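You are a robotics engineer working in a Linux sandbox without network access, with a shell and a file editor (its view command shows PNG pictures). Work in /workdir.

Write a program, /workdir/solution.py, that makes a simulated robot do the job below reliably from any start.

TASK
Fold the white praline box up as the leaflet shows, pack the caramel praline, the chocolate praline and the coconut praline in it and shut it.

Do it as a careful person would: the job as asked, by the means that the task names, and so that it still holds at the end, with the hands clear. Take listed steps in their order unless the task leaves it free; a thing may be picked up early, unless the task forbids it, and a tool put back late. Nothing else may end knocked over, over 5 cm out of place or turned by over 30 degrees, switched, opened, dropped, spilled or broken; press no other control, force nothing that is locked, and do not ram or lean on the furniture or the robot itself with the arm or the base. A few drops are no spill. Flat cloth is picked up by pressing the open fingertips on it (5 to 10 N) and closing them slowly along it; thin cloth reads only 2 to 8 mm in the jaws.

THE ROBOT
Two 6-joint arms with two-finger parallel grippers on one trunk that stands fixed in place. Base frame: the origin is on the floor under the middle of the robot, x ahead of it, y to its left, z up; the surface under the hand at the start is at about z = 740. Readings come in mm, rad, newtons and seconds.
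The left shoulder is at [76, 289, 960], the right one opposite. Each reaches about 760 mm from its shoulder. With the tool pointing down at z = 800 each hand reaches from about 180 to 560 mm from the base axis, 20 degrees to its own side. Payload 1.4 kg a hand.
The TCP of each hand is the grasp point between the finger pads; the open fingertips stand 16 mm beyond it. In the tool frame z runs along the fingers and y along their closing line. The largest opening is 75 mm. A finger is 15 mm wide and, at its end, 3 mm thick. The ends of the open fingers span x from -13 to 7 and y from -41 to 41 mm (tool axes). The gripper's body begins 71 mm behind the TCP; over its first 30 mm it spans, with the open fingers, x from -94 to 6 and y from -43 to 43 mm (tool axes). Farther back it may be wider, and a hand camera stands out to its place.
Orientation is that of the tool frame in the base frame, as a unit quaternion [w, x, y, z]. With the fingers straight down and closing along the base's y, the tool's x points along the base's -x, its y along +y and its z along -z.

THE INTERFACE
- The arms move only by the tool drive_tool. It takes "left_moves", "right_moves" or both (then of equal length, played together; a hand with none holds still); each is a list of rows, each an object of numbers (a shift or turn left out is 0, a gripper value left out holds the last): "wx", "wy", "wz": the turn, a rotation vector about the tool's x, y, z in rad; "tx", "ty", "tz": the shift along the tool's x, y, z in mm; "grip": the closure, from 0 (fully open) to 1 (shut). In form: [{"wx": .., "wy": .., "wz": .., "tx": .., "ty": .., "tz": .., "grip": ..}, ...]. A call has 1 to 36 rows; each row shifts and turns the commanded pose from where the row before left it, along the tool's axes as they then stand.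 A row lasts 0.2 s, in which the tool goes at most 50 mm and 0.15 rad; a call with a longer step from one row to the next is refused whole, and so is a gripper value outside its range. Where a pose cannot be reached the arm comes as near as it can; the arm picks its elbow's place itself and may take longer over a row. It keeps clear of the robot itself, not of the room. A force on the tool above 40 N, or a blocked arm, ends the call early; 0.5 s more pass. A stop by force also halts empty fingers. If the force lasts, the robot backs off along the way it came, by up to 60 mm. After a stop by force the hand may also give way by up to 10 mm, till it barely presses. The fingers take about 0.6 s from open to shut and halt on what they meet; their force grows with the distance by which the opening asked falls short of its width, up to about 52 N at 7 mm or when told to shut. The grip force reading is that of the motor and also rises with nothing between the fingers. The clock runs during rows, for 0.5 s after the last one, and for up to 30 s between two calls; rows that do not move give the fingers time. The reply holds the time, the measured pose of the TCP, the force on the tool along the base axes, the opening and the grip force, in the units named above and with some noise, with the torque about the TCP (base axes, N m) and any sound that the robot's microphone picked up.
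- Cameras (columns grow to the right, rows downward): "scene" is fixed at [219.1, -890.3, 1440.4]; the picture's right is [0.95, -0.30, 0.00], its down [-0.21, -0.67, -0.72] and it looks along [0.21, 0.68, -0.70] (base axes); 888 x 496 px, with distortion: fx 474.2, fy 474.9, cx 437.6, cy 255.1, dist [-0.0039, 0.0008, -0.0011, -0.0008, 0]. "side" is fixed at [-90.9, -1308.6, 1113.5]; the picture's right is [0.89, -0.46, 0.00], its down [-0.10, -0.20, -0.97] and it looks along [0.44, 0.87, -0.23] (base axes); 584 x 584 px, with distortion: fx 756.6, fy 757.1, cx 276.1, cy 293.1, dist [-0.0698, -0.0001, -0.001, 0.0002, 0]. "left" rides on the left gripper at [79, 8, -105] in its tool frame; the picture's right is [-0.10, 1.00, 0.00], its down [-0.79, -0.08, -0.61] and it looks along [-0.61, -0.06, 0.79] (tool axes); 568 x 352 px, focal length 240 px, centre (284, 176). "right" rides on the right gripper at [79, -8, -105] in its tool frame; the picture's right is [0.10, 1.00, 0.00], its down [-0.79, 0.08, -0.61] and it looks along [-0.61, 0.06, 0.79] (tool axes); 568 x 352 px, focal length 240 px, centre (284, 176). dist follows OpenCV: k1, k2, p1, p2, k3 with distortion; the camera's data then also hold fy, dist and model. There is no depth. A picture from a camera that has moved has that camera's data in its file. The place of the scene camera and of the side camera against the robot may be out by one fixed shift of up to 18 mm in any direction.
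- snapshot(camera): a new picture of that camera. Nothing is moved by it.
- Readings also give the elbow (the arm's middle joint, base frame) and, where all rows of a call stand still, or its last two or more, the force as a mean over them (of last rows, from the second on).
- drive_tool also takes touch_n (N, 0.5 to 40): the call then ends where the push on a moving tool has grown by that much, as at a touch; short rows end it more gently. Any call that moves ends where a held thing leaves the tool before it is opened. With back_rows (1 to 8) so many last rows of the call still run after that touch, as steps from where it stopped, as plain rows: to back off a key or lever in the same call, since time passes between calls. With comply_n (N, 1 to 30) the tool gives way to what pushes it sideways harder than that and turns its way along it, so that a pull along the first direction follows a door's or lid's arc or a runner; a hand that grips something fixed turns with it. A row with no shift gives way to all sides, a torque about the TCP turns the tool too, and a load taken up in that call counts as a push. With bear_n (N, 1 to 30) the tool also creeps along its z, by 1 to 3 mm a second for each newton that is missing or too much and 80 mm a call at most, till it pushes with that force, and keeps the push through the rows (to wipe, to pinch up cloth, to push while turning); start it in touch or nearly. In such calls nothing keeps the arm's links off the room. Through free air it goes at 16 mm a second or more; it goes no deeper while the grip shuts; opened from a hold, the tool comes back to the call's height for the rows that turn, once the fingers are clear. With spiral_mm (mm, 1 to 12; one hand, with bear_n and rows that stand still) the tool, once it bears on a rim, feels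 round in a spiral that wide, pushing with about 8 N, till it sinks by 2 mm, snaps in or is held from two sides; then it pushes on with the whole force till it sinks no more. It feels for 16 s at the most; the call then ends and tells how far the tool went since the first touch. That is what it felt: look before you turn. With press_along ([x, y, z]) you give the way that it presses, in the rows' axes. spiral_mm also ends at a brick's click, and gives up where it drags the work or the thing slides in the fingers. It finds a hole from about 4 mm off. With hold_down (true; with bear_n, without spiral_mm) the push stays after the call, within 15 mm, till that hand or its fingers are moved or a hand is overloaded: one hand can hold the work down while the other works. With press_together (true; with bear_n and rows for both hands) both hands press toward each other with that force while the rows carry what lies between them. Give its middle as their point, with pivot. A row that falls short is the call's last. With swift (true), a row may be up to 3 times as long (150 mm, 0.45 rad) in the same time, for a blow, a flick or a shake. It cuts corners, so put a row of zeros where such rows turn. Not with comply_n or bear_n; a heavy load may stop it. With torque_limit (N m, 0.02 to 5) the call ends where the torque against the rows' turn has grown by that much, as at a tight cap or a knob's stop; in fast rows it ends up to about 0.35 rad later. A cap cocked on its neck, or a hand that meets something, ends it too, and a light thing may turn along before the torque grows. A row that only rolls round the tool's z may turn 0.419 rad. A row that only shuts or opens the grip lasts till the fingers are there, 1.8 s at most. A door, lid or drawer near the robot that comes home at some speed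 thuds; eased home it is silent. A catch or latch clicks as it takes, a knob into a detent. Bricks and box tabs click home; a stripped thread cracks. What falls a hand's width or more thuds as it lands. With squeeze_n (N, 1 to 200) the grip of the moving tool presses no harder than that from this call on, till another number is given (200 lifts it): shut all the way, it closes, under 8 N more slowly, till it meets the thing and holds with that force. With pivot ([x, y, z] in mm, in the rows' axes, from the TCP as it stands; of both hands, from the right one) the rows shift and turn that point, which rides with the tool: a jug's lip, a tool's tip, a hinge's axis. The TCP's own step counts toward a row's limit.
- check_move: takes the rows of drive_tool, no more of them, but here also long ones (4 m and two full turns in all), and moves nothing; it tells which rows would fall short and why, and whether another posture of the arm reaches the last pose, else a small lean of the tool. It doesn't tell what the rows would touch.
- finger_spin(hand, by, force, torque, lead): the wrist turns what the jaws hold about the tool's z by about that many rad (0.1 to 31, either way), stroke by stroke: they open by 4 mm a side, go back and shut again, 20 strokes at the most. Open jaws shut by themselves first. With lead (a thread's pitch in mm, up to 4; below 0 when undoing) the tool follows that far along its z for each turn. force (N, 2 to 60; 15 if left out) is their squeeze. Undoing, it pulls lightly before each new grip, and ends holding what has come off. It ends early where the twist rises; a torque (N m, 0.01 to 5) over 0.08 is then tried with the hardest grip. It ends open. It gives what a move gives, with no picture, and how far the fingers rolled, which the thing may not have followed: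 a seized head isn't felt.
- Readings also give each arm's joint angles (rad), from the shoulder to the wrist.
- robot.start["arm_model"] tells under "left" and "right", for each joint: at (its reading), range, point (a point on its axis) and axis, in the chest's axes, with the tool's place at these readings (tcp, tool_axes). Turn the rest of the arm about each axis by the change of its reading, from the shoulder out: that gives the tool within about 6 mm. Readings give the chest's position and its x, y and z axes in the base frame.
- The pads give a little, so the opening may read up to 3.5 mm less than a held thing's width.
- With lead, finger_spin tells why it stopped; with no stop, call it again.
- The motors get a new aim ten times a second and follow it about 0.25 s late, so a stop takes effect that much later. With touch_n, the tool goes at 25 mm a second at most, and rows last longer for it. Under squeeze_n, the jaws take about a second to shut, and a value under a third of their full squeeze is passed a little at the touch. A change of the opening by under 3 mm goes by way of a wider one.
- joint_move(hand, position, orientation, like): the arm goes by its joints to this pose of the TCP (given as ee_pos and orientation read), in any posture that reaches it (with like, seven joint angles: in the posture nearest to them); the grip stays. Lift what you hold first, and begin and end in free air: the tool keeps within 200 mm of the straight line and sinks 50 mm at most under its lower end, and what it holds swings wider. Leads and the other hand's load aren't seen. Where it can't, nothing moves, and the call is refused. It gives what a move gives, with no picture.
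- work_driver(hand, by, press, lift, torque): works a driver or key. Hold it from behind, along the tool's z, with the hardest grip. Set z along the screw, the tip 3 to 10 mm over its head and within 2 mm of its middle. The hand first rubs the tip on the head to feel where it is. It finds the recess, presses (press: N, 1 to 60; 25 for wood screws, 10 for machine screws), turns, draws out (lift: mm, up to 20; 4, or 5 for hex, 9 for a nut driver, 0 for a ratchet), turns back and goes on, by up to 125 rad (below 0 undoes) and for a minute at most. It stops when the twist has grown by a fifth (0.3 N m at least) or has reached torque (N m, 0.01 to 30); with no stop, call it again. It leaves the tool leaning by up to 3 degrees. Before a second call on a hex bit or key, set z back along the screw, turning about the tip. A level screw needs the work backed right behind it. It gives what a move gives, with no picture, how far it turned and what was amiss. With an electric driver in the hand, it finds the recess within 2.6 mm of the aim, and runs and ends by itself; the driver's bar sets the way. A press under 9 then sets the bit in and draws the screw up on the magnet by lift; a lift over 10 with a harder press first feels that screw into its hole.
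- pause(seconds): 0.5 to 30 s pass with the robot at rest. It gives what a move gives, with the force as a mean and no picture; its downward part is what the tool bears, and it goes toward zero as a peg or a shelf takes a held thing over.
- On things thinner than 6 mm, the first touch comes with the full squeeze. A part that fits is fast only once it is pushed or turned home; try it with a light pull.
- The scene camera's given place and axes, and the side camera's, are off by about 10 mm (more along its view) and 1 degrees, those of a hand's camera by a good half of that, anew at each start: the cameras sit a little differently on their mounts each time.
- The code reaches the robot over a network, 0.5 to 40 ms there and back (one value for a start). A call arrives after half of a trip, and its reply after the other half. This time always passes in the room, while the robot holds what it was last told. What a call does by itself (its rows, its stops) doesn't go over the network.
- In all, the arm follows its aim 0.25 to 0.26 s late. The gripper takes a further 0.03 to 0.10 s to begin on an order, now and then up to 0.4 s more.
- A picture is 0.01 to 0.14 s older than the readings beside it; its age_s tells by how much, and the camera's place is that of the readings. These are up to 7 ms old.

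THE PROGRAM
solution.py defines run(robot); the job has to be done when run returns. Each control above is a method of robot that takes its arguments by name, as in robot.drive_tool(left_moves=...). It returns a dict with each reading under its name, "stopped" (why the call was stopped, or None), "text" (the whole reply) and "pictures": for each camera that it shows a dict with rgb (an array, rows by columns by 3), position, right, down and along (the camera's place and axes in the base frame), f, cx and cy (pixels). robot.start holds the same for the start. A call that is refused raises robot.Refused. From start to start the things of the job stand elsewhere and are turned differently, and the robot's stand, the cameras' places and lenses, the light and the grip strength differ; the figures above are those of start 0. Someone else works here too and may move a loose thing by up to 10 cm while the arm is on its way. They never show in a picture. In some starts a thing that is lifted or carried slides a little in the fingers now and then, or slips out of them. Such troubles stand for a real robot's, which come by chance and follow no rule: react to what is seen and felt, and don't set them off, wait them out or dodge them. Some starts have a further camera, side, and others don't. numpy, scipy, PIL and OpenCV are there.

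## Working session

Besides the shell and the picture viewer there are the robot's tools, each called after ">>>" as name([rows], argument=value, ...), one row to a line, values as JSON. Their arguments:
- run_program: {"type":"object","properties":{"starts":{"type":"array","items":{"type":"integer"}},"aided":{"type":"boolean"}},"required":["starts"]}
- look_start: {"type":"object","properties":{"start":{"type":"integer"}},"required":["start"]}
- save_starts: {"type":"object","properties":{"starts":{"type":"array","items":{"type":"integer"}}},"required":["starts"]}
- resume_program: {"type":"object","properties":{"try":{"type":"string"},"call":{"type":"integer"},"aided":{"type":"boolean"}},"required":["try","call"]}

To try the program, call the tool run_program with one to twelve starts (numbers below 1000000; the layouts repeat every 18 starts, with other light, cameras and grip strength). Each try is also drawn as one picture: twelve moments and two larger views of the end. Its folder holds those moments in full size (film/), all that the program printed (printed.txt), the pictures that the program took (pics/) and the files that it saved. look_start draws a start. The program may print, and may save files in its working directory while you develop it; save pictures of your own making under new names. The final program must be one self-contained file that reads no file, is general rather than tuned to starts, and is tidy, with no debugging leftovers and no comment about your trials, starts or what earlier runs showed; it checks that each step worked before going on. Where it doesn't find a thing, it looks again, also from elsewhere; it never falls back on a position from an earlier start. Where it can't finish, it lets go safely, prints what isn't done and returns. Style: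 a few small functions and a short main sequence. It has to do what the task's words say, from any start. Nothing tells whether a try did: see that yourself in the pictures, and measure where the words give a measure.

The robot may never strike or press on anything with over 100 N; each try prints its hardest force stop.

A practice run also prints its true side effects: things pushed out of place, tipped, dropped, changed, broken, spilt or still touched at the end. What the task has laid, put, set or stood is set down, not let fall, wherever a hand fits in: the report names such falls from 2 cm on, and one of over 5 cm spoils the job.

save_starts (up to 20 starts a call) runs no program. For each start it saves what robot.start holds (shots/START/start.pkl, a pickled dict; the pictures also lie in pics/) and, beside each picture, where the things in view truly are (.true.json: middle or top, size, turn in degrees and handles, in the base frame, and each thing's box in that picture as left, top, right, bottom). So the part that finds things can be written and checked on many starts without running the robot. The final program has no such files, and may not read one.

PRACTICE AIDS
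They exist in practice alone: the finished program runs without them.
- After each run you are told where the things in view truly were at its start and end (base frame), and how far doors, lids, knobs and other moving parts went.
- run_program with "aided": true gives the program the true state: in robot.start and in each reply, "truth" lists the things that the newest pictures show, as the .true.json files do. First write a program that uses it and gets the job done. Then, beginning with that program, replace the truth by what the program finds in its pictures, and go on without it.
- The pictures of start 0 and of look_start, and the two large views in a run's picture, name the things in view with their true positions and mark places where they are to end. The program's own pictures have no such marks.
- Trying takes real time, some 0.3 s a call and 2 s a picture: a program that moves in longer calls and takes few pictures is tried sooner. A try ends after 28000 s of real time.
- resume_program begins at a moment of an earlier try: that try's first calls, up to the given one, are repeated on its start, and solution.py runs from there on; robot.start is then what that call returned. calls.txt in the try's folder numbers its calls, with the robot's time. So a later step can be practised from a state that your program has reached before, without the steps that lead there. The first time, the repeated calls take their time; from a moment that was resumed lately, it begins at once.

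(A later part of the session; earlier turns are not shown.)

```bash
cd /workdir/src; cat p3_see.py
```

```text
# ---------------------------------------------------------------- seeing

PLACE = ["x", "y", "heading"]
WORK_X, WORK_Y = 400, -200      # where the right hand reaches all round the box
BOTH_HANDS_Y = -130             # where the left hand reaches into it too
PLAN = np.stack(np.meshgrid(np.arange(0, 900, 4.0), np.arange(-900, 600, 4.0), [TABLE], indexing="ij"), -1)[:, :, 0]
FINGER_ENDS = np.array([[5.6, -38.8, -2], [5.6, 38.8, -2]])
RING = np.array([[cos(angle), sin(angle), 0] for angle in range(0, 360, 15)])
FLAWS = np.array([5, 5, 7, 0.6, 0.6, 0.6,  1.5, 2, 2, 4, 2, 3,  25, 8, 8, 0.4, 1, 0.3])     # likely sizes

Edges = namedtuple("Edges", "index pixels normals")


def sample(image, pixels):
    pixels = np.clip(pixels, -9, 9999).astype(np.float32)
    return cv2.remap(image, pixels[..., 0], pixels[..., 1], cv2.INTER_LINEAR)


def stuff(colours):
    """Which colours are of card, of wood and of the dark robot."""
    red, brown = colours[..., 0], colours[..., 2] < 0.7 * colours[..., 0]
    dark = (red < 0.2) | (~brown & (red < 0.36))
    return ~brown & ~dark, brown & ~dark, dark


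class View:
    """A hand camera's picture, balanced so that card is white."""

    def __init__(self, picture, joints, camera):
        rgb, self.joints, self.camera = picture["rgb"], joints, camera
        self.image = np.float32(rgb / np.median(rgb[rgb[..., 2] >= np.percentile(rgb[..., 2], 88)], 0))
        self.wood = cv2.erode(np.float32(stuff(self.image)[1]), np.ones((9, 9)))
        self.focal, self.centre = picture["f"], np.array([picture["cx"], picture["cy"]]) - 0.5

    def pixels(self, points):
        local = carry(inv(self.camera), points)
        return self.centre + self.focal * local[..., :2] / np.maximum(local[..., 2:], 1)

    def colours(self, points):
        return sample(self.image, self.pixels(points))

    def expected(self, box, among):
        """The box's edges that should show: its outline, its slots, and cut edges that face the camera."""
        eye, index = self.camera[:3, 3], np.flatnonzero(among)
        points, ways, outs = (column[index] for column in box.rim(eye))
        across = unit(np.cross(ways, points - eye))
        across *= np.sign(dot(across, outs))[:, None]
        pixels = self.pixels(points)
        normals = unit(self.pixels(points + ways) - pixels)[:, ::-1] * [1, -1]
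        normals *= np.sign(dot(normals, self.pixels(points + across) - pixels))[:, None]
        behind, facing = BEHIND_CUT[index], dot(outs, unit(eye - points))
        outline = np.isinf(box.depth(eye, points + np.where(behind, -4, 4)[:, None] * across))
        shown = np.where(behind, ~outline & (facing < -0.6), outline | SLOT[index] | CUT[index] & (facing > 0.4))
        shown &= (box.depth(eye, points) > norm(points - eye, axis=1) - 4) & (behind | (dot(across, outs) > 0.06))
        shown &= (abs(pixels - self.centre) < self.centre - 6).all(1)
        return Edges(index[shown], pixels[shown], normals[shown])

    def match(self, box, among, reach):
        """The edges found within reach pixels of the expected ones, how far off, and how many were sought."""
        index, pixels, normals = self.expected(box, among)
        steps = np.arange(-reach - 5, reach + 5.1, 0.5)
        colours = sample(self.image, np.vstack([pixels[:, None] + steps[:, None] * normals[:, None],
                                                np.zeros((1, len(steps), 2))]))[:-1]
        (card, _, dark), blue = stuff(colours), colours[..., 2]
        drop, hidden = -np.gradient(blue, axis=1), np.roll(dark, -10, 1) & np.roll(dark, -7, 1)
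        real = np.roll(card, 4, 1) & ~hidden & (np.roll(blue, -3, 1) < 0.82 * np.roll(blue, 3, 1))
        real &= (drop >= np.roll(drop, 1, 1)) & (drop >= np.roll(drop, -1, 1)) & (abs(steps) <= reach)
        near = (real * drop / (1 + 2 * (steps / reach) ** 2)).argmax(1)[:, None] + np.arange(-2, 3)
        weights = np.maximum(np.take_along_axis(drop, near, 1), 1e-4) ** 2
        off, found = dot(weights, steps[near]) / weights.sum(1), real.any(1)
        sought = found | ~(hidden | np.roll(dark, 4, 1))[:, len(steps) // 2]
        return Edges(index[found], (pixels + off[:, None] * normals)[found], normals[found]), off[found], sought.sum()

    def support(self, box, among, reach=2.5):
        """How many rim points the picture bears out, less a charge for those it does not and those on bare table."""
        _, off, sought = self.match(box, among, reach)
        astray = sample(self.wood, self.pixels(box.rim(self.camera[:3, 3])[0][None, among])).sum()
        return np.sum(1 / (1 + (off / (0.6 * reach)) ** 2)) - 0.35 * sought - astray

    def misfit(self, points, edges):
        return dot(self.pixels(points[edges.index]) - edges.pixels, edges.normals)

    def fit(self, box, keys, among, reaches):
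        """The box with these of its values fitted to the picture's edges. Angles only change a little."""
        def errors(change):
            points = Box(box, **dict(zip(keys, before + change))).rim(self.camera[:3, 3])[0]
            return np.r_[self.misfit(points, edges), np.repeat(change / 100, 100)]

        first = np.array([box[key] for key in keys])
        leeway = np.array([200 if key in PLACE else 4 if key == "lift" else 8 for key in keys])
        limits = np.clip([first - leeway, first + leeway], *np.transpose([LIMITS.get(key, (-9999, 9999)) for key in keys]))
        for reach in reaches:
            edges, before = self.match(box, among, reach)[0], np.array([box[key] for key in keys])
            change = least_squares(errors, 0 * before, bounds=limits - before + [[-0.5], [0.5]],
                                   loss="cauchy", f_scale=reach / 4, ftol=1e-3, x_scale=reach).x
            box = Box(box, **dict(zip(keys, np.clip(before + change, *limits))))
        return box

    def guesses(self, box, distance, swing):
        """The box itself, then the places within a distance and a swing of it where its silhouette fits best."""
        yield box
        card, wood, _ = np.float32(stuff(self.colours(PLAN)))
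        shape = np.float32(np.isfinite(box.depth(self.camera[:3, 3], PLAN.reshape(-1, 3)))).reshape(card.shape)
        middle, angles, scores = (np.array([box["y"], box["x"]]) - PLAN[0, 0, 1::-1]) / 4, np.arange(-swing, swing + 1, 3.0), []
        for angle in angles:
            move = cv2.getRotationMatrix2D(tuple(middle), angle, 1)
            move[:, 2] += 110 - middle
            inside = cv2.warpAffine(shape, move, (221, 221))
            around = cv2.dilate(inside, np.ones((13, 13))) - inside
            scores.append(sum(cv2.filter2D(image, -1, weights, borderType=cv2.BORDER_CONSTANT)
                              for image, weights in ((card, 0.3 * inside - 0.5 * around), (wood, around - inside))))
        scores = np.where(norm(PLAN[..., :2] - [box["x"], box["y"]], axis=2) < distance, scores, -np.inf)
        for _ in range(12):
            turned, *spot = np.unravel_index(scores.argmax(), scores.shape)
            x, y, _ = PLAN[tuple(spot)]
            yield Box(box, x=x, y=y, heading=box["heading"] + angles[turned])
            scores[max(turned - 4, 0):turned + 5, norm(PLAN[..., :2] - [x, y], axis=2) < 50] = -np.inf

    def share(self, box, among):
        """The share of the expected edges that the picture shows."""
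        _, off, sought = self.match(box, among, 2)
        return len(off) / max(sought, 60)

    def track(self, box, names):
        """The box as it lies now, with the named creases measured anew, or None."""
        steady, places = ~hanging_from(names), []
        for guess in self.guesses(box, 150, 30):
            places.append(self.fit(guess, PLACE, steady, (18, 12, 8, 4, 3)))
            if self.share(places[-1], steady) > 0.7:
                break
        place = max(places, key=lambda place: self.support(place, steady))
        places = [place] if lies_at(place, box, 3) or self.share(place, steady) > 0.85 else [place, box]
        fit = max((fit for place in places for fit in self.foldings(place, names)), key=lambda fit: self.support(fit, WHOLE_RIM))
        if self.share(fit, WHOLE_RIM) > 0.6 and len(self.match(fit, ~steady, 2)[1]) > 8:
            return Box(box, **{key: fit[key] for key in (*PLACE, *names)})

    def foldings(self, box, names):
        """The box with those angles of the named creases that are likeliest in the picture, each fitted as a whole."""
        moving, step = hanging_from(names), 3 * len(names)
        loose = PLACE + ["lift"] + [name for name in CREASES if name in names or abs(box[name]) > 5]
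        ranges = [range(*LIMITS[name], step) for name in names]
        scanned = sorted((Box(box, lift=0, **dict(zip(names, angles))) for angles in product(*ranges)),
                         key=lambda box: -self.support(box, moving, step + 2))
        for _ in range(2 + len(names)):
            yield self.fit(self.fit(scanned[0], names, moving, (step + 3,)), loose, WHOLE_RIM, (6, 3, 2))
            scanned = [box for box in scanned if any(abs(box[name] - scanned[0][name]) > 15 for name in names)]

    def blank_edges(self, blank):
        """Finds the flat blank from a camera whose place is in doubt: where it seems to lie and its edges, or None."""
        def errors(change):
            self.camera = before @ pose(change[:3], turn(*change[3:] / 5))
            return np.r_[self.misfit(points, edges), change * reach / 100]

        given = self.camera
        for guess in list(self.guesses(blank, 320, 60))[1:6]:
            points = guess.rim(given[:3, 3])[0]
            for reach in (30, 20, 14, 10, 6, 3, 2):
                before, edges = self.camera, self.match(guess, WHOLE_RIM, reach)[0]
                errors(least_squares(errors, np.zeros(6), loss="cauchy", f_scale=reach / 5).x)
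            share, self.camera = self.share(guess, WHOLE_RIM), given
            if share > 0.75 and len(edges.index) > 150:
                return guess, edges

    def roundness(self, centres):
        """How much of a praline's rim shows round each of these points."""
        sight, best = (centres - self.camera[:3, 3])[:, None], 0
        rim = centres[:, None] + 5 * np.tanh(-4 * dot(RING, sight) / sight[..., 2])[..., None] * UP
        logs = cv2.GaussianBlur(np.log(self.image + 0.1), None, 1)
        for radius in (24.5, 27.5):
            pixels = self.pixels(rim + radius * RING)
            u, v = np.moveaxis(unit(self.pixels(rim + radius * RING + np.roll(RING, 6, 0)) - pixels)[..., None], -2, 0)
            right, down = (sample(cv2.Sobel(logs, -1, *way) / 8, pixels) for way in ((1, 0), (0, 1)))
            across, along = norm(right * v - down * u, axis=-1), norm(right * u + down * v, axis=-1)
            best = np.maximum(best, (across - 1.5 * along) / (across + 0.02))
        return best.mean(1)

    def almonds(self, centres):
        """How much darker three almonds are than the praline's top between them."""
        shade = np.log(self.colours(centres[:, None] + 14 * RING + 9 * UP)[..., 1] + 0.1).reshape(-1, 3, 8)
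        middle = np.log(self.colours(centres[:, None] + 3 * RING[::8] + 9 * UP)[..., 1] + 0.1).min(1, keepdims=True)
        return np.clip((np.minimum(np.roll(shade.min(1), 4, 1), middle) - shade.max(1)).max(1), 0, 0.35)

    def pralines(self):
        """The middles of the pralines in view, by name."""
        centres, found = PLAN[40:, 120:].reshape(-1, 3)[::2] + 17 * UP, {}
        scores = self.roundness(centres) + self.almonds(centres)
        for _ in range(8):
            near = centres[scores.argmax()] + np.mgrid[-5:6, -5:6, :1].reshape(3, -1).T
            fine = self.roundness(near) + self.almonds(near)
            centre = near[fine > fine.max() - 0.08].mean(0)
            scores[norm(centres - centre, axis=1) < 45] = 0
            red, _, blue = np.median(self.colours(centre + 9 * UP + RING * [[[4]], [[20]]]), (0, 1))
            name = "chocolate" if self.almonds(near).max() < 0.18 else "coconut" if blue > 0.68 * red else "caramel"
            on_wood = stuff(self.colours(centre - 8 * UP + 39 * RING[None]))[1].mean() > 0.75
            if fine.max() > 0.76:
                found.setdefault(name, centre - 9 * UP * on_wood)
        return found


def finger_ends(views):
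    """The pixels of the open fingertips, which stay dark in every view."""
    brightest = cv2.resize(np.max([view.image[100:205, :, 2] for view in views], 0), None, fx=4, fy=4)
    dark, ends = brightest < np.percentile(brightest[:, 640:1640], [3, 60]).mean(), []
    columns, middle = np.flatnonzero(dark[-40:].all(0)), dark.shape[1] // 2
    for inner in (columns[columns < middle].max(initial=99), columns[columns > middle].min(initial=2000)):
        labels = cv2.connectedComponents(np.uint8(dark[:, inner - 64:inner + 64]))[1]
        ends.append((np.argwhere(labels == labels[-1].max())[:200].mean(0)[::-1] + [inner - 64, 400]) / 4 - 0.375)
    return np.array(ends)


class SeeingArm(Arm):
    """An arm and its camera. Views of the flat blank show how both differ from their given model."""

    def __init__(self, robot, name):
        super().__init__(robot, name)
        picture = robot.start["pictures"][name]
        axes = rotation(rotvec(np.transpose([picture[axis] for axis in ("right", "down", "along")])))
        self.given_mount = self.mount = inv(self.command) @ pose(picture["position"], axes)
        self.flaws = np.zeros(18)

    def view(self):
        self.wait(0.5)
        joints = self.joints() - self.slack
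        return View(self.robot.snapshot(camera=self.name)["pictures"][self.name], joints, self.true_pose(joints) @ self.mount)

    def stand(self, x, y, height, facing=0, tilt=(0, 0)):
        ahead = np.degrees(np.arctan2(y - self.points[0, 1], x - self.points[0, 0]))
        facing = np.clip(facing, ahead - 110, ahead + 110)
        return self.leaning(pose([x, y, TABLE + height], turn(*tilt) @ turn(z=facing + 180) @ DOWN))

    def view_from(self, *stand):
        self.travel(self.stand(*stand), 75)
        return self.view()

    def view_over(self, camera, facing):
        return self.view_from(camera[0] + 79 * cos(facing), camera[1] + 79 * sin(facing), min(camera[2] - TABLE - 121, 295), facing)

    def park(self):
        self.travel(self.stand(330, 330 if self.name == "left" else -450, 200))

    def assume(self, flaws):
        """Takes on these errors of the camera's mount, of the joints' readings and of the arm's base."""
        self.flaws, shoulder = flaws, pose(self.points[0])
        mount, offsets, base = (flaws * FLAWS).reshape(3, 6)
        self.mount, self.offsets = self.given_mount @ pose(mount[:3], turn(*mount[3:])), np.radians(offsets)
        self.base = shoulder @ pose(base[:3], turn(*base[3:])) @ inv(shoulder)

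    def adjust(self, blank, keys, views, sightings):
        """Fits the arm's flaws and these values of the blank to the seen edges and fingertips."""
        def errors(values):
            self.assume(values[:18])
            blank.update(zip(keys, before + values[18:] * 200))
            for view in views:
                view.camera = self.true_pose(view.joints) @ self.mount
            tips = views[0].pixels(carry(views[0].camera @ inv(self.mount), FINGER_ENDS))
            return np.concatenate([view.misfit(blank.rim(view.camera[:3, 3])[0], edges) for view, edges in sightings]
                                  + [np.repeat(tips - ends, 100), np.repeat(values / 3, 100)])

        ends, before = finger_ends(views), np.array([blank[key] for key in keys])
        errors(least_squares(errors, np.r_[self.flaws, 0 * before], loss="soft_l1", max_nfev=12, ftol=1e-3).x)

    def calibrate(self, blank, known, views):
        """Gives the blank's place if all views agree on it, or else None."""
        found = [(view, *sighting) for view in views[:4] if (sighting := view.blank_edges(blank))]
        if not found:
            return None
        blank, keys = (Box(blank), [name for name in CREASES if blank[name] > 5]) if known else (found[0][1], PLACE)
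        self.adjust(blank, keys, views, [(view, edges) for view, _, edges in found])
        for reach in (16, 8, 4):
            self.adjust(blank, keys, views, [(view, view.match(blank, WHOLE_RIM, reach)[0]) for view in views])
        matches = [view.match(blank, WHOLE_RIM, 3) for view in views]
        if all(len(off) > 0.7 * sought - 15 for _, off, sought in matches):
            return blank
        self.assume(np.zeros(18))


# x, y, height, the way the camera faces and the hand's tilt; the left hand's x and y count from the box
RIGHT_STANDS = [(330, -230, 270, 0), (370, -20, 230, 90), (380, -340, 280, 90), (380, -200, 250, -90),
                (470, -350, 110, -90, (0, -30)), (310, -150, 120, -90), (380, -450, 130, 0, (-15, -20)),
                (380, -60, 130, 0, (20, 0)), (470, -260, 120, 90), (320, -300, 120, 90, (0, 25))]
LEFT_STANDS = [(-20, 190, 230, -90), (-60, 170, 220, 0), (-20, 260, 200, -45), (0, 180, 110, -90, (-25, 0)),
               (-70, 170, 110, 0, (0, -15)), (-40, 180, 130, 35, (0, -15)), (-50, 400, 220, 0, (-10, 0))]
PRALINE_STANDS = [(390, 190, 260, 0), (290, 190, 240, 0), (490, 190, 220, 0, (0, -18)), (450, 60, 230, 70), (420, 330, 230, -70)]
ASIDE = [(0, 0, 0), (-15, 15, 20), (15, -15, 40), (0, 0, 70), (-20, -20, -30), (20, 20, 60)]


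def viewpoint(box, name, aside):
    """Where the camera sees a crease's angle well, and which way it faces there."""
    out = sin(PANELS[name].heading) * (150 if box[name] < 55 else -80 if "wing" in name else -20)
    *place, facing = next(point for kind, point in {
        "side": (30, out, 330, 0), "wing": (-165, out, 330, -180), "front ear": (40, 0, 330, 0), "back ear": (-40, 0, 330, -180),
        "wall": (185, 115, 330, -90), "tuck flap": (-400, 115, 330, -90), "lid": (-110, 170, 400, -90)}.items() if kind in name)
    return carry(box.frame(), np.add(place, aside)), box["heading"] + facing


def lies_at(box, goal, within):
    return np.hypot(box["x"] - goal["x"], box["y"] - goal["y"]) < within and abs(box["heading"] - goal["heading"]) < within / 3.5


class Cell:
    """The two arms and what they have seen of the table, the box and the pralines."""

    def __init__(self, robot):
        self.left, self.right = SeeingArm(robot, "left"), SeeingArm(robot, "right")
        self.box, self.edge, self.room, self.pralines = None, None, None, {}

    def calibrate(self, arm, stands):
        """Looks at the flat blank from all the stands; again, a little aside, if the views disagree."""
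        for aside in (0, 20, -20):
            views = [arm.view_from(x, y + aside, *rest) for x, y, *rest in stands]
            unseen = Box(dict.fromkeys(CREASES, 0.0), x=WORK_X, y=WORK_Y, heading=90)
            if blank := arm.calibrate(self.box or unseen, bool(self.box), views):
                self.box = blank
                return views
        raise Failed(f"the {arm.name} camera does not find the flat blank")

    def survey(self):
        """Finds the blank, the table's near edge, and for each spot the room to the next other thing."""
        self.left.park()
        colours = np.array([view.colours(PLAN) for view in self.calibrate(self.right, RIGHT_STANDS)[:4]])
        colours = np.ma.median(np.ma.array(colours, mask=np.stack([stuff(colours)[2]] * 3, -1)), 0)
        blank = np.isfinite(self.box.depth(1e5 * UP, PLAN.reshape(-1, 3))).reshape(PLAN.shape[:2])
        colours[cv2.dilate(np.uint8(blank), np.ones((7, 7))) > 0] = np.ma.masked
        x, y = PLAN[:, 0, 0], PLAN[0, :, 1]
        grey = (colours[..., 2] > 0.66 * colours[..., 0])[:, abs(y - WORK_Y) < 550].mean(1).filled(0) > 0.75
        self.edge = x[grey & (x < self.box["x"])].max(initial=150)
        taken = np.float32((colours[..., 2].filled(0) > 0.55) & (x[:, None] > self.edge + 12))
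        taken = (cv2.medianBlur(taken, 3) > 0) & (cv2.blur(taken, (25, 25)) > 0.1)
        self.room = 4 * cv2.distanceTransform(np.uint8(~taken), cv2.DIST_L2, 5)

    def free_place(self, x, y, nearer=10):
        """The box set square, as close to (x, y) as the other things leave room; it may come so much nearer."""
        def cost(box):
            room = sample(self.room, (box.rim(1e5 * UP)[0][None, :, 1::-1] - PLAN[0, 0, 1::-1]) / 4).min()
            return np.hypot(box["x"] - x, box["y"] - y) + 8 * max(28 - room, 0)

        return min((Box(self.box, x=x + dx, y=other, heading=90)
                    for dx in range(-nearer, 6, 5) for other in range(WORK_Y - 60, y + 41, 5)), key=cost)

    def look(self, arm, *names):
        """Measures the box's place and the named creases anew. A surprise counts once a second view bears it out."""
        if arm.aim[2, 3] < TABLE + 70:
            arm.withdraw(85)
        beliefs = [self.box]
        for aside in ASIDE:
            if box := arm.view_over(*viewpoint(beliefs[-1], names[-1], aside)).track(beliefs[-1], names):
                if any(lies_at(box, other, 30) and all(abs(box[name] - other[name]) < 14 for name in names) for other in beliefs):
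                    self.box.update(box)
                    return self.box
                beliefs.append(box)
        raise Failed(f"the {names[-1]} cannot be made out")

    def find(self, name):
        """The middle of a praline: looks where it was last seen, then over the left of the table and into the box."""
        last = [(self.pralines[name][0] - 20, self.pralines[name][1], 170)] if name in self.pralines else []
        for x, y, *rest in last + PRALINE_STANDS + [(self.box["x"] - 25, self.box["y"] + 40, 230)]:
            seen = self.left.view_from(min(x, 520), y, *rest).pralines()
            self.pralines.update(seen)
            if name in seen:
                return seen[name]
        raise Failed(f"the {name} praline is not to be seen")
```

```bash
cd /workdir/src; cat p4_task.py
```

```text
# ---------------------------------------------------------------- folding

class Section:
    """The upright plane across a crease in which a hand works, its jaws closing across the crease.

    x runs outward from the crease and z up from it; roll leans the hand inward.
    """

    def __init__(self, hinge, outer, lean=0):
        self.hinge, self.outer = hinge, outer
        self.axes = turn(x=lean) @ turn(z=90 * outer) @ DOWN

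    def at(self, x, z, roll, gap=None, down=0, inward=0):
        return Step(self.hinge @ pose([x, 0, z], turn(y=-roll) @ self.axes), gap, self.hinge[:3, :3] @ [-inward, 0, -down])

    def place(self, arm, finger=0):
        return carry(inv(self.hinge) @ arm.now(), [0, finger * arm.opening() / 2, 0])[[0, 2]]

    def roll_limit(self, arm, rolls):
        reached = rolls[0]
        for roll in rolls[1:]:
            if not arm.reaches(self.at(*((32, 45) if roll < 10 else (-20 * sin(roll), 15)), roll).pose, 0.04):
                break
            reached = roll
        return reached


Stance = namedtuple("Stance", "merit section least_roll most_roll")


def stance_for(arm, hinge):
    """The way to stand over a crease that leaves the hand the most roll, outward and inward."""
    stances = []
    for lean, along, outer in product((0, -10, 10), (0, -25, 25, -50, 50), (-1, 1)):
        section, awkward = Section(hinge @ pose([0, along, 0]), outer, lean), abs(along) / 20 + abs(lean) / 2
        if all(stance.merit < -awkward for stance in stances):
            least, most = section.roll_limit(arm, range(8, -17, -4)), section.roll_limit(arm, range(18, 49, 3))
            stances.append(Stance(min(most - 45, most / 2 - 24) - 3 * max(least + 12, 0) - awkward, section, least, most))
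    return max(stances, key=lambda stance: stance.merit)


def prise(arm, section, width, angle, top):
    """Pins the card at a flat flap's crease, squeezes the flap's edge and rolls it up off the table."""
    inner, width = -section.outer, width * cos(angle + 4)
    arm.approach(section.at(width / 2, 12 + angle, -3).pose, width + 14, 75)
    arm.move([section.at(-7, 0.5, -3), section.at(-7, 0.5, -3, down=10), section.at(-7, 0.5, -3.2, None, 21, 4.5),
              section.at(0, 0.5, -3.8, width - 2, 21, 4.5)], 22, finger=inner)
    arm.shut(16, inner)
    arm.move([section.at(1, 1.5, roll, None, min(21, 26 - roll / 4), 5 - roll / 5) for roll in (20, top)], spin=15, finger=inner)
    arm.wait(3)
    arm.move([section.at(1, 1.5, top - 8, arm.gap + 4, 2), section.at(1, 10, top - 14),
              section.at(-2, 24, top - 22, width + 14), section.at(-2, 80, 5)], 70, finger=inner)


def take_flap(arm, section, width, angle, least_roll):
    """Slips one finger under a raised flap and shuts, which stands it up between the pads.

    Gives the hand's roll and how far the fingertips are from the crease.
    """
    roll = max(least_roll, angle - 90)
    across, along = np.array([cos(roll), sin(roll)]), np.array([-sin(roll), cos(roll)])
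    flap = np.array([cos(angle), sin(angle)])
    for radius in range(14, int(width)):
        inner = radius * flap + [0, 2]
        gap = (width * flap - inner) @ across
        if (inner + gap * across)[1] > 0.5:
            break
    middle, depth = inner + gap / 2 * across, (width * flap - inner) @ along
    arm.approach(section.at(*middle + (depth + 12) * along, roll).pose, gap + 16, 75)
    arm.move([section.at(*middle, roll)], 50)
    arm.move([section.at(*middle, roll, gap, 2), section.at(*(width - depth) * along, roll, 0, 6)], 25)
    if not 1 < arm.shut() < 12:
        raise Failed("the flap is not between the fingers")
    return roll, np.clip(section.place(arm)[1] / cos(roll), 10, width - 5)


def bend_flap(arm, section, radius, roll):
    """Leans a held flap inward and lets it go."""
    arm.move([section.at(-radius * sin(angle), radius * cos(angle), angle, down=9) for angle in np.linspace(0, roll, 4)])
    arm.wait(4)
    arm.move([section.at(0, radius, 0, down=3), section.at(0, radius, 0, 60)])
    arm.withdraw(75)


def press_over(arm, section, width, angle, fold):
    """Pins the card inside an upright flap with one finger and presses the flap over with the other."""
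    def pressing(fold, radius):
        x, z = radius * cos(fold) - pin, radius * sin(fold)
        roll = np.degrees(np.arctan2(z, x))
        return section.at(pin, 2, roll, np.hypot(x, z), min(7.2 / sin(roll), 19))

    pin, inner = max(-1.14 * width, width * cos(angle) - 70), -section.outer
    top = next((roll for roll in range(36, 24, -3) if arm.reaches(section.at(pin + 18, 8, roll + 4).pose)), 24)
    arm.approach(section.at(pin + 43, 55, 0).pose, 75, 75)
    arm.move([section.at(pin + 5, 36, 0), section.at(pin, 12, 0)], 50, finger=inner)
    arm.settle()
    arm.move([section.at(pin, 2, 0), section.at(pin, 2, 2, down=14)], 30, finger=inner)
    steps = [pressing(*place) for place in zip(np.linspace(90 + top, fold, 4), np.linspace(1, 0.94, 4) * -pin * sin(top))]
    arm.move(steps, 10, 12, inner)
    arm.wait(6)
    arm.move([section.at(pin, 2, 25, 50, 12), section.at(pin, 2, 10, 72, 6), section.at(pin, 2, 10)], 15, finger=inner)
    arm.move([section.at(-15, 70, 3)])


@contextmanager
def recovering(arm):
    """Lets go and draws back if the enclosed moves fail, so that they can be tried again."""
    try:
        yield
    except Failed as trouble:
        print("Trying again:", trouble)
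        let_go(arm)


def let_go(arm, height=90):
    """Opens the jaws a little and lifts the hand; by the joints if a straight lift is stopped."""
    try:
        arm.move([Step(arm.aim, min(arm.opening() + 14, 75))])
        arm.withdraw(height)
    except Failed:
        arm.travel(arm.leaning(pose(max(TABLE + height - arm.aim[2, 3], 30) * UP) @ arm.aim, 0.15))


def angles_below(cell, name, least, tries):
    """Yields a crease's angle for as long as it is seen to be too small."""
    while (angle := cell.look(cell.right, name)[name]) < least:
        if (tries := tries - 1) < 0:
            raise Failed(f"the {name} stays at {angle:.0f} degrees")
        yield max(angle, 0)


def fold_flap(cell, name, wanted, place=None):
    """Folds a flap that lies on the table far over, so that it springs back to the wanted angle."""
    arm, width, over = cell.right, PANELS[name].width, (wanted + 3) / 0.6
    if place:
        shift_box(cell, place)
    for angle in angles_below(cell, name, wanted - 5, 14):
        if place and not lies_at(cell.box, place, 35):
            shift_box(cell, place)
            continue
        _, section, least, most = stance_for(arm, cell.box.hinge(name))
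        with recovering(arm):
            if angle < 23:
                prise(arm, section, width, angle, min(most, 42))
                cell.box[name] += 13
            elif angle < 64:
                bend_flap(arm, section, take_flap(arm, section, width, angle, least)[1], min(over - 90, most))
                cell.box[name], over = min(wanted, 78), over + 4 * (wanted < 64)
            else:
                press_over(arm, section, width, angle, np.clip(over, 150, 172))
                cell.box[name], over = wanted, over + 4


def shift_box(cell, goal):
    """Slides the box over the table by a raised side. A side that springs back pushes the box off the fingers."""
    arm, box = cell.right, cell.box
    for tried in range(6):
        side = "near side" if box["near side"] > 20 and (box["far side"] < 20 or box["x"] > 465) else "far side"
        if lies_at(box, goal, 12) and not tried or lies_at(cell.look(arm, side), goal, 11 + 2 * tried):
            return
        _, section, least, _ = stance_for(arm, box.hinge(side))
        with recovering(arm):
            _, radius = take_flap(arm, section, PANELS[side].width, box[side], least)
            held, beyond = (section.at(out, radius + 1, 0).pose for out in (0, 25 * cos(np.clip(box[side], 46, 90))))
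            arm.move([Step(held), Step(arm.leaning(goal.frame() @ inv(box.frame()) @ beyond, 0.01))], 80, 20)
            arm.move([Step(arm.aim, 44)], 60)
            box.update({key: goal[key] for key in PLACE}, **{side: max(box[side], 45)})
            arm.withdraw(85)
    raise Failed("the box does not slide")


def hold_down(arm, point, heading, lean, newtons):
    """Presses on the card with both fingertips, the hand leaning toward the heading."""
    spots = [pose(point, turn(z=heading) @ turn(y=lean) @ turn(z=flip) @ DOWN) for flip in (0, 180)]
    spot = max(spots, key=lambda spot: arm.solve(spot)[1])
    arm.approach(pose(15 * UP) @ spot, 36, 90)
    arm.move([Step(spot), Step(spot, force=newtons * (spot[:3, 2] - 2 * UP) / 3)], 50)


def release(arm, height=90):
    arm.move([Step(arm.aim)])
    arm.withdraw(height)


def twist_ear(arm, box, name, folded):
    """Takes an ear from above and twists it round its upright crease."""
    panel = PANELS[name]
    end, side = np.sign(panel.hinge)
    corner = box.frame() @ pose([*panel.hinge, 29], turn(z=panel.heading))
    axes = turn(y=-22) @ turn(z=180) @ DOWN if side > 0 else DOWN

    def holding(angle):
        return corner @ pose(axes=turn(z=-end * side * angle)) @ pose([40, 0, 0], axes)

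    first = next((angle for angle in range(int(box[name]), folded, 3) if arm.reaches(holding(angle), 0.08)), 90)
    start = pose(carry(box.frame(name) @ CREASES[name], [40, 28 * end * side, 0]), holding(first)[:3, :3])
    arm.approach(pose(34 * UP) @ start, 36, 75)
    arm.move([Step(start), Step(holding(first), 3)], 60)
    if not 1 < arm.shut() < 7:
        raise Failed(f"the {name} is not between the fingers")
    arm.move([Step(holding(angle)) for angle in np.linspace(first, folded, 10)], spin=38)
    arm.wait(5)
    arm.move([Step(holding(angle)) for angle in np.linspace(folded, 90, 4)], spin=38)
    arm.move([Step(arm.aim, 30)])
    arm.withdraw(85)


def fold_sides(cell):
    """A flap is prised up with its crease on the table, so the box is shifted to suit each."""
    fold_flap(cell, max(("far side", "near side"), key=lambda side: stance_for(cell.right, cell.box.hinge(side)).merit), 28)
    place = cell.free_place(WORK_X - 5, WORK_Y, 70)
    shift_box(cell, place)
    cell.right.park()
    cell.calibrate(cell.left, [(cell.box["x"] + x, cell.box["y"] + y, *rest) for x, y, *rest in LEFT_STANDS])
    cell.left.park()
    ck("calibrated")
    fold_flap(cell, "far side", 81, place)
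    ck("far side")
    fold_flap(cell, "near side", 81, cell.free_place(np.clip(cell.edge + 110, WORK_X, 440), WORK_Y))


def fold_ears(cell):
    """The left hand holds the blank down while the right turns the ears in."""
    shift_box(cell, cell.free_place(np.clip(cell.edge + 85, WORK_X, 420), WORK_Y))
    cell.right.park()
    for side, sign in (("far", 1), ("near", -1)):
        hold_down(cell.left, carry(cell.box.frame(), [188, 66 * sign, CARD]), cell.box["heading"] + 5 + 25 * sign, 35, 11)
        for name in (f"{side} front ear", f"{side} back ear"):
            for _ in angles_below(cell, name, 68, 4):
                with recovering(cell.right):
                    twist_ear(cell.right, cell.box, name, 150)
                    cell.box[name] = 87
        release(cell.left)
    cell.left.park()


# the three creases' angles, the fingertip's radius, the hand's roll, its force down and inward
CREASE_TOP = [(70, 0, 30, 11, -22, 0, 2), (90, 5, 35, 11, -22, 2, 4), (90, 35, 42, 11, -22, 9, 6),
              (90, 65, 45, 11, -22, 12, 4), (90, 92, 48, 11, -20, 14, 4)]
ROLL_DOWN = [(90, 55, 33, 14, -25, 0, 3), (90, 55, 33, 41, -30, 0, 3), (90, 80, 36, 41, -25, 3, 1),
             (90, 85, 53, 41, -8, 2, 1), (90, 85, 65, 41, 6, 1, 0), (90, 76, 90, 41, 4, 0, -2), (90, 64, 116, 41, 0, 0, -2)]


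def on_inner_wall(wall, top, inner, radius, off=0):
    """Where a fingertip touches the inner wall's outer face, in the front wall's section."""
    face = wall + top + inner
    return sum(length * np.array([cos(angle), sin(angle)]) for length, angle in (
        (50.2, wall), (6.6, wall + top), (radius, face), (off + np.interp(face, (90, 200), (4, 1.5)), face - 90)))


def front_section(arm, box):
    for lean in range(0, 41, 4):
        section = Section(box.hinge("front wall") @ pose([0, 45, 0]), 1, -lean)
        if all(arm.reaches(section.at(*place).pose) for place in ((-30, 95, -22), (-30, 18, 8), (-10, 10, 12))):
            break
    return section


def raise_front(arm, section, box):
    """Lifts the inner wall's edge with the fingertips, and the front wall with it."""
    edge = on_inner_wall(box["front wall"], box["wall top"], box["inner wall"], 47, -4)
    arm.approach(section.at(*edge + [15, 10], -22).pose, 0, 115)
    arm.move([section.at(edge[0] + off, max(edge[1] - 9, 1), -22) for off in (15, 1)], 40)
    arm.move([section.at(*on_inner_wall(wall, 8, inner, 38), -22, None, down, inward) for wall, inner, down, inward in (
        (8, 34, -0.5, 1), (25, 40, -0.5, 1.5), (45, 40, 0, 2), (65, 40, 0, 2), (90, 40, 1, 3))], 40)
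    arm.wait(3)
    arm.move([section.at(*on_inner_wall(wall, 0, 25, 38), -22) for wall in (70, 40)] + [section.at(75, 120, -22)], 80)
    box.update({"front wall": 48, "inner wall": 23})


def follow(arm, section, stroke, least_gap):
    """One finger follows the inner wall while the other stays behind the front wall."""
    steps = []
    for *place, roll, down, inward in stroke:
        x, z = on_inner_wall(*place)
        gap = (1.5 - x) / cos(roll) if roll < 0 else (1.5 - x) * cos(roll) + (50 - z) * sin(roll)
        steps.append(section.at(x, z, roll, max(gap, least_gap), down, inward))
    for step in steps:
        arm.move([step], 25, finger=-1)


def roll_over(arm, section, box):
    """Rolls the inner wall down over the ears. Pushing close to its crease first folds the wall top too."""
    if box["wall top"] + box["inner wall"] < 65:
        start = on_inner_wall(box["front wall"], box["wall top"], box["inner wall"], 11, 15)
        arm.approach(section.at(*start + [20, 10], -22).pose, 26, 115)
        arm.move([section.at(*start, -22)], finger=-1)
        follow(arm, section, CREASE_TOP, 19)
        arm.wait(2)
        follow(arm, section, ROLL_DOWN, 0)
    else:
        arm.approach(section.at(35, 60, -30).pose, 55, 115)
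        arm.move([section.at(55, 25, -30), section.at(25, 36, -30), section.at(2, 42, -30, inward=3)], 40, finger=1)
        follow(arm, section, ROLL_DOWN[2:], 0)
    box.update({"wall top": 52, "inner wall": 62})


def pinch_home(arm, section):
    """Pinches the double wall and rocks it, pressing down, till both tabs click into their slots."""
    arm.shut(30)
    x, z = section.place(arm, -1)
    for roll, newtons in ((0, 14), (4, 14), (7, 14), (10, 18), (3, 22), (-6, 22), (10, 22)):
        arm.move([section.at(x, z - 2, roll, None, newtons)], finger=-1)
        if arm.clicks >= 2:
            break
    arm.move([section.at(x, z - 2, 5, None, 4)], finger=-1)
    arm.move([Step(arm.aim, 40)])
    arm.withdraw(90)


def fold_front(cell):
    """The right hand holds the base down while the left folds the front wall up and locks its inner wall."""
    left, right, box = cell.left, cell.right, cell.box
    for angle in angles_below(cell, "inner wall", 13, 5):
        with recovering(right):
            prise(right, Section(box.hinge("inner wall") @ pose([0, 30, 0]), 1), PANELS["inner wall"].width, angle, 36)
            box["inner wall"] += 12
    shift_box(cell, cell.free_place(np.clip(cell.edge + 80, WORK_X, 420), BOTH_HANDS_Y, 30))
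    ck("inner wall lifted")
    hold_down(right, carry(box.frame(), [-50, 12, CARD]), box["heading"] + 180, 33, 16)
    left.clicks = 0
    for _ in range(7):
        section = front_section(left, cell.look(left, "front wall", "inner wall"))
        with recovering(left):
            if box["front wall"] < 28:
                raise_front(left, section, box)
            else:
                roll_over(left, section, box)
                pinch_home(left, section)
        if left.clicks:
            break
    release(right)
    left.park()
    if not left.clicks:
        raise Failed("the inner wall's tabs do not click home")
    box.update(dict.fromkeys(("front wall", "wall top", "inner wall", "near side", "far side", "near front ear", "far front ear"), 90))
    ck("clicked")
    hold_down(right, carry(cell.look(right, "front wall").frame(), [96, 0, 53]), box["heading"], 0, 30)
    right.wait(3)
    release(right)
    if cell.look(right, "front wall")["front wall"] < 80:
        raise Failed("the front wall has sprung open")


def fold_lid_flaps(cell):
    """The tuck flap is left short of square, so that it will press on the front wall and hold the lid."""
    fold_flap(cell, "far wing", 95, cell.free_place(WORK_X, BOTH_HANDS_Y, 50))
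    ck("far wing")
    fold_flap(cell, "near wing", 95, cell.free_place(np.clip(cell.edge + 105, WORK_X, 440), BOTH_HANDS_Y))
    ck("near wing")
    fold_flap(cell, "tuck flap", 55)
    shift_box(cell, cell.free_place(np.clip(cell.edge + 80, WORK_X, 420), BOTH_HANDS_Y, 30))


# ---------------------------------------------------------------- packing

SPOTS = {"caramel": (-33, 36), "chocolate": (40, -36), "coconut": (42, 38)}
CARRY_HEIGHT = TABLE + 75


def grip_pose(arm, point, least_lean, others):
    """A pose for a praline at this point, and its lean. The jaws stay level and clear of the other pralines."""
    out = point - arm.points[0]
    for lean in range(least_lean, 60, 3):
        grips = [pose(point, turn(z=np.degrees(np.arctan2(out[1], out[0])) + swing) @ turn(y=-lean) @ turn(z=180) @ DOWN)
                 for swing in (0, 15, -15, 30, -30, 45, -45)]
        grips = [grip for grip in grips if arm.reaches(grip, 0.03) and arm.reaches(drawn_back(grip), 0.03)]
        if grips:
            return max(grips, key=lambda grip: min([55] + [norm(carry(grip, [0, y, 0]) - other)
                                                          for y in (-40, 40) for other in others])), lean
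    raise Failed(f"the {arm.name} hand cannot reach {point.round()}")


def drawn_back(grip):
    rise = CARRY_HEIGHT - grip[2, 3]
    return pose([*-0.6 * rise * grip[:2, 2], rise]) @ grip


def check_held(arm, name):
    if not 38 < arm.opening() < 60:
        raise Failed(f"the {name} praline is not in the fingers")


def transfer(cell, name, target):
    """Picks a praline up and sets it down at the target. A steeply leaning hand sees too little for a last look."""
    arm, point = cell.left, cell.pralines[name]
    others = [other for key, other in cell.pralines.items() if key != name]
    in_box = abs(carry(inv(cell.box.frame()), point)[:2]).max() < 95
    low = np.r_[point[:2], target[2] if in_box else point[2] - 3.5]
    grip, lean = grip_pose(arm, low, grip_pose(arm, target, 0, others)[1], others)
    place, _ = grip_pose(arm, target, min(lean, 24), others)
    arm.travel(drawn_back(grip), 75)
    if lean < 28 and norm(arm.view().pralines().get(name, point) - point) > 12:
        raise Failed(f"the {name} praline has been moved")
    arm.move([Step(pose(20 * UP) @ grip), Step(grip), Step(grip, 60)], 70)
    arm.shut(12)
    for steps, speed in (([pose(20 * UP) @ grip, drawn_back(grip)], 70), ([drawn_back(place)], 150), ([pose(20 * UP) @ place, place], 60)):
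        check_held(arm, name)
        arm.move([Step(step) for step in steps], speed)
    arm.move([Step(place, force=-2 * UP)])
    arm.move([Step(place, 66), Step(pose(20 * UP) @ place), Step(drawn_back(place))], 70)
    cell.pralines[name] = target
    arm.withdraw(120)


def pack(cell):
    cell.right.park()
    for name, spot in SPOTS.items():
        target, tries = carry(cell.look(cell.left, "front wall").frame(), [*spot, CARD + 4]), 6
        while norm((cell.find(name) - target)[:2]) > 25:
            if (tries := tries - 1) < 0:
                raise Failed(f"the {name} praline is not in the box")
            with recovering(cell.left):
                transfer(cell, name, target)


# ---------------------------------------------------------------- shutting

# the lid's angle, the fingertip's radius on it and the hand's roll
PUSH_OVER = [(10, 160, -25), (20, 145, -25), (30, 130, -28), (40, 115, -31), (50, 105, -34), (60, 100, -37), (68, 100, -40)]


def on_lid(wall, lid, radius, off=0):
    """A point by the lid's outer face, in the back wall's section."""
    return sum(length * np.array([cos(angle), sin(angle)])
               for length, angle in ((50, wall), (radius, wall + lid), (off, wall + lid - 90)))


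def back_up(arm, box):
    """Sets the fingertips against the front wall, so that the box cannot slide away."""
    front = Section(box.hinge("front wall"), 1)
    arm.approach(front.at(22, 34, -40).pose, 0, 110)
    arm.move([front.at(5, 28, -40)], 40)


def lift_lid(arm, box):
    """Raises the lid by its tuck flap, so that it stays off the table."""
    def holding(angle):
        short = np.interp(angle, (0, 30), (0, 28))
        return section.at(*on_lid(angle, 0, 192.5 + radius * sin(short), -radius * cos(short)), angle - short)

    section, flap = Section(box.hinge("back wall"), -1, 24), Box(box, **{"back wall": 0, "lid": 0}).hinge("tuck flap")
    flap[:3, 3] = box.hinge("tuck flap")[:3, 3]
    flap[2, 3] = max(flap[2, 3], TABLE + 3.5)
    radius = take_flap(arm, Section(flap, -1, 24), PANELS["tuck flap"].width, box["tuck flap"], -12)[1] + 2
    angles = [angle for angle in range(0, 85, 4) if angle < 60 or arm.reaches(holding(angle).pose)]
    arm.move([holding(angle) for angle in angles])
    arm.wait(4)
    arm.move([holding(angle) for angle in angles[::-1] if angle >= 32])
    arm.move([Step(arm.aim, 60), Step(arm.leaning(arm.aim @ pose([0, 0, -45])))])


def swing_lid(arm, box):
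    """Pushes the raised lid over from behind till its wings are between the sides."""
    section, wall, lid = Section(box.hinge("back wall"), -1, 14), box["back wall"], box["lid"]
    if wall + lid < 80:
        corner = on_lid(wall, lid, 194)
        arm.travel(arm.leaning(section.at(*corner + [50, 80], -10).pose), 0)
        arm.move([section.at(*corner + [35, -25], -25)])
        arm.move([section.at(*on_lid(angle, lid, 194) + [-6, -25], -25) for angle in np.linspace(wall, 88 - lid, 8)], 80)
    else:
        arm.travel(arm.leaning(section.at(*on_lid(wall, lid, 130, 60), -30).pose), 0)
    arm.move([section.at(*on_lid(90, angle, radius, 3), roll) for angle, radius, roll in PUSH_OVER
              if angle >= min(wall + lid - 90, 68)], 70)


def tuck_in(left, right, box):
    """One left finger holds the lid down while the other folds the tuck flap in behind the front wall."""
    front, back = Section(box.hinge("front wall"), 1), Section(box.hinge("back wall"), -1, 14)

    def touches(rise, tuck=90):
        corner = np.array([-205 + 192.5 * cos(rise), 50 + 192.5 * sin(rise)])
        return [corner + length * np.array([cos(angle), sin(angle)]) + 2 * np.array([-sin(angle), cos(angle)])
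                for length, angle in ((-17, rise), (28, rise - tuck))]

    def fork(rise, tuck, push=0):
        on_top, on_flap = touches(rise, tuck)
        x, z = on_flap - on_top
        return front.at(*on_top, np.degrees(np.arctan2(z, x)), np.hypot(x, z), 0, push)

    free = np.clip(box["tuck flap"], 45, 70)
    left.move([front.at(50, 40, -40), front.at(50, 120, -30), Step(left.leaning(front.at(-15, 160, -21).pose), 42)])
    left.move([fork(17, free)], 50, finger=-1)
    right.move([back.at(-85, 120, -40), back.at(25, 85, -35), back.at(18, 36, -30)])
    right.move([back.at(4, 36, -30, inward=1.5)], 30)
    left.move([fork(17, tuck, push) for tuck, push in zip(np.linspace(free, 104, 4), (2, 3, 4, 4))], 20, 15, -1)
    left.move([fork(9, 100, 4)], 25, 15, -1)
    ck("tucked")
    left.move([front.at(*touches(8)[0], -25), front.at(*touches(4)[0], -20, down=1)], 25, finger=-1)
    left.move([front.at(-30, 85, -22), front.at(-40, 75, -22, 0)], 60)
    left.move([front.at(-40, 52, -22, down=2), front.at(-40, 49, -22, down=7)], 25)
    left.wait(6)
    left.move([front.at(-40, 52, -22), front.at(-30, 90, -25)], 60)
    right.move([back.at(30, 45, -30), back.at(50, 110, -20)])


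def shut_lid(cell):
    left, right, box = cell.left, cell.right, cell.box
    for _ in range(6):
        left.park()
        cell.look(right, "back wall", "lid")
        raised = box["back wall"] + box["lid"]
        if raised > 174:
            return
        with recovering(left), recovering(right):
            back_up(left, box)
            if raised < 16:
                lift_lid(right, cell.look(right, "tuck flap"))
                ck("lid lifted")
            else:
                swing_lid(right, box)
                tuck_in(left, right, box)
                box.update({"back wall": 90, "lid": 90})
        let_go(left, 120)
    raise Failed("the lid does not stay shut")


STEPS = {"find the blank": Cell.survey, "fold the sides up": fold_sides, "turn the ears in": fold_ears,
         "fold and lock the front wall": fold_front, "fold the lid's wings and tuck flap": fold_lid_flaps,
         "pack the pralines": pack, "shut the lid": shut_lid}
```

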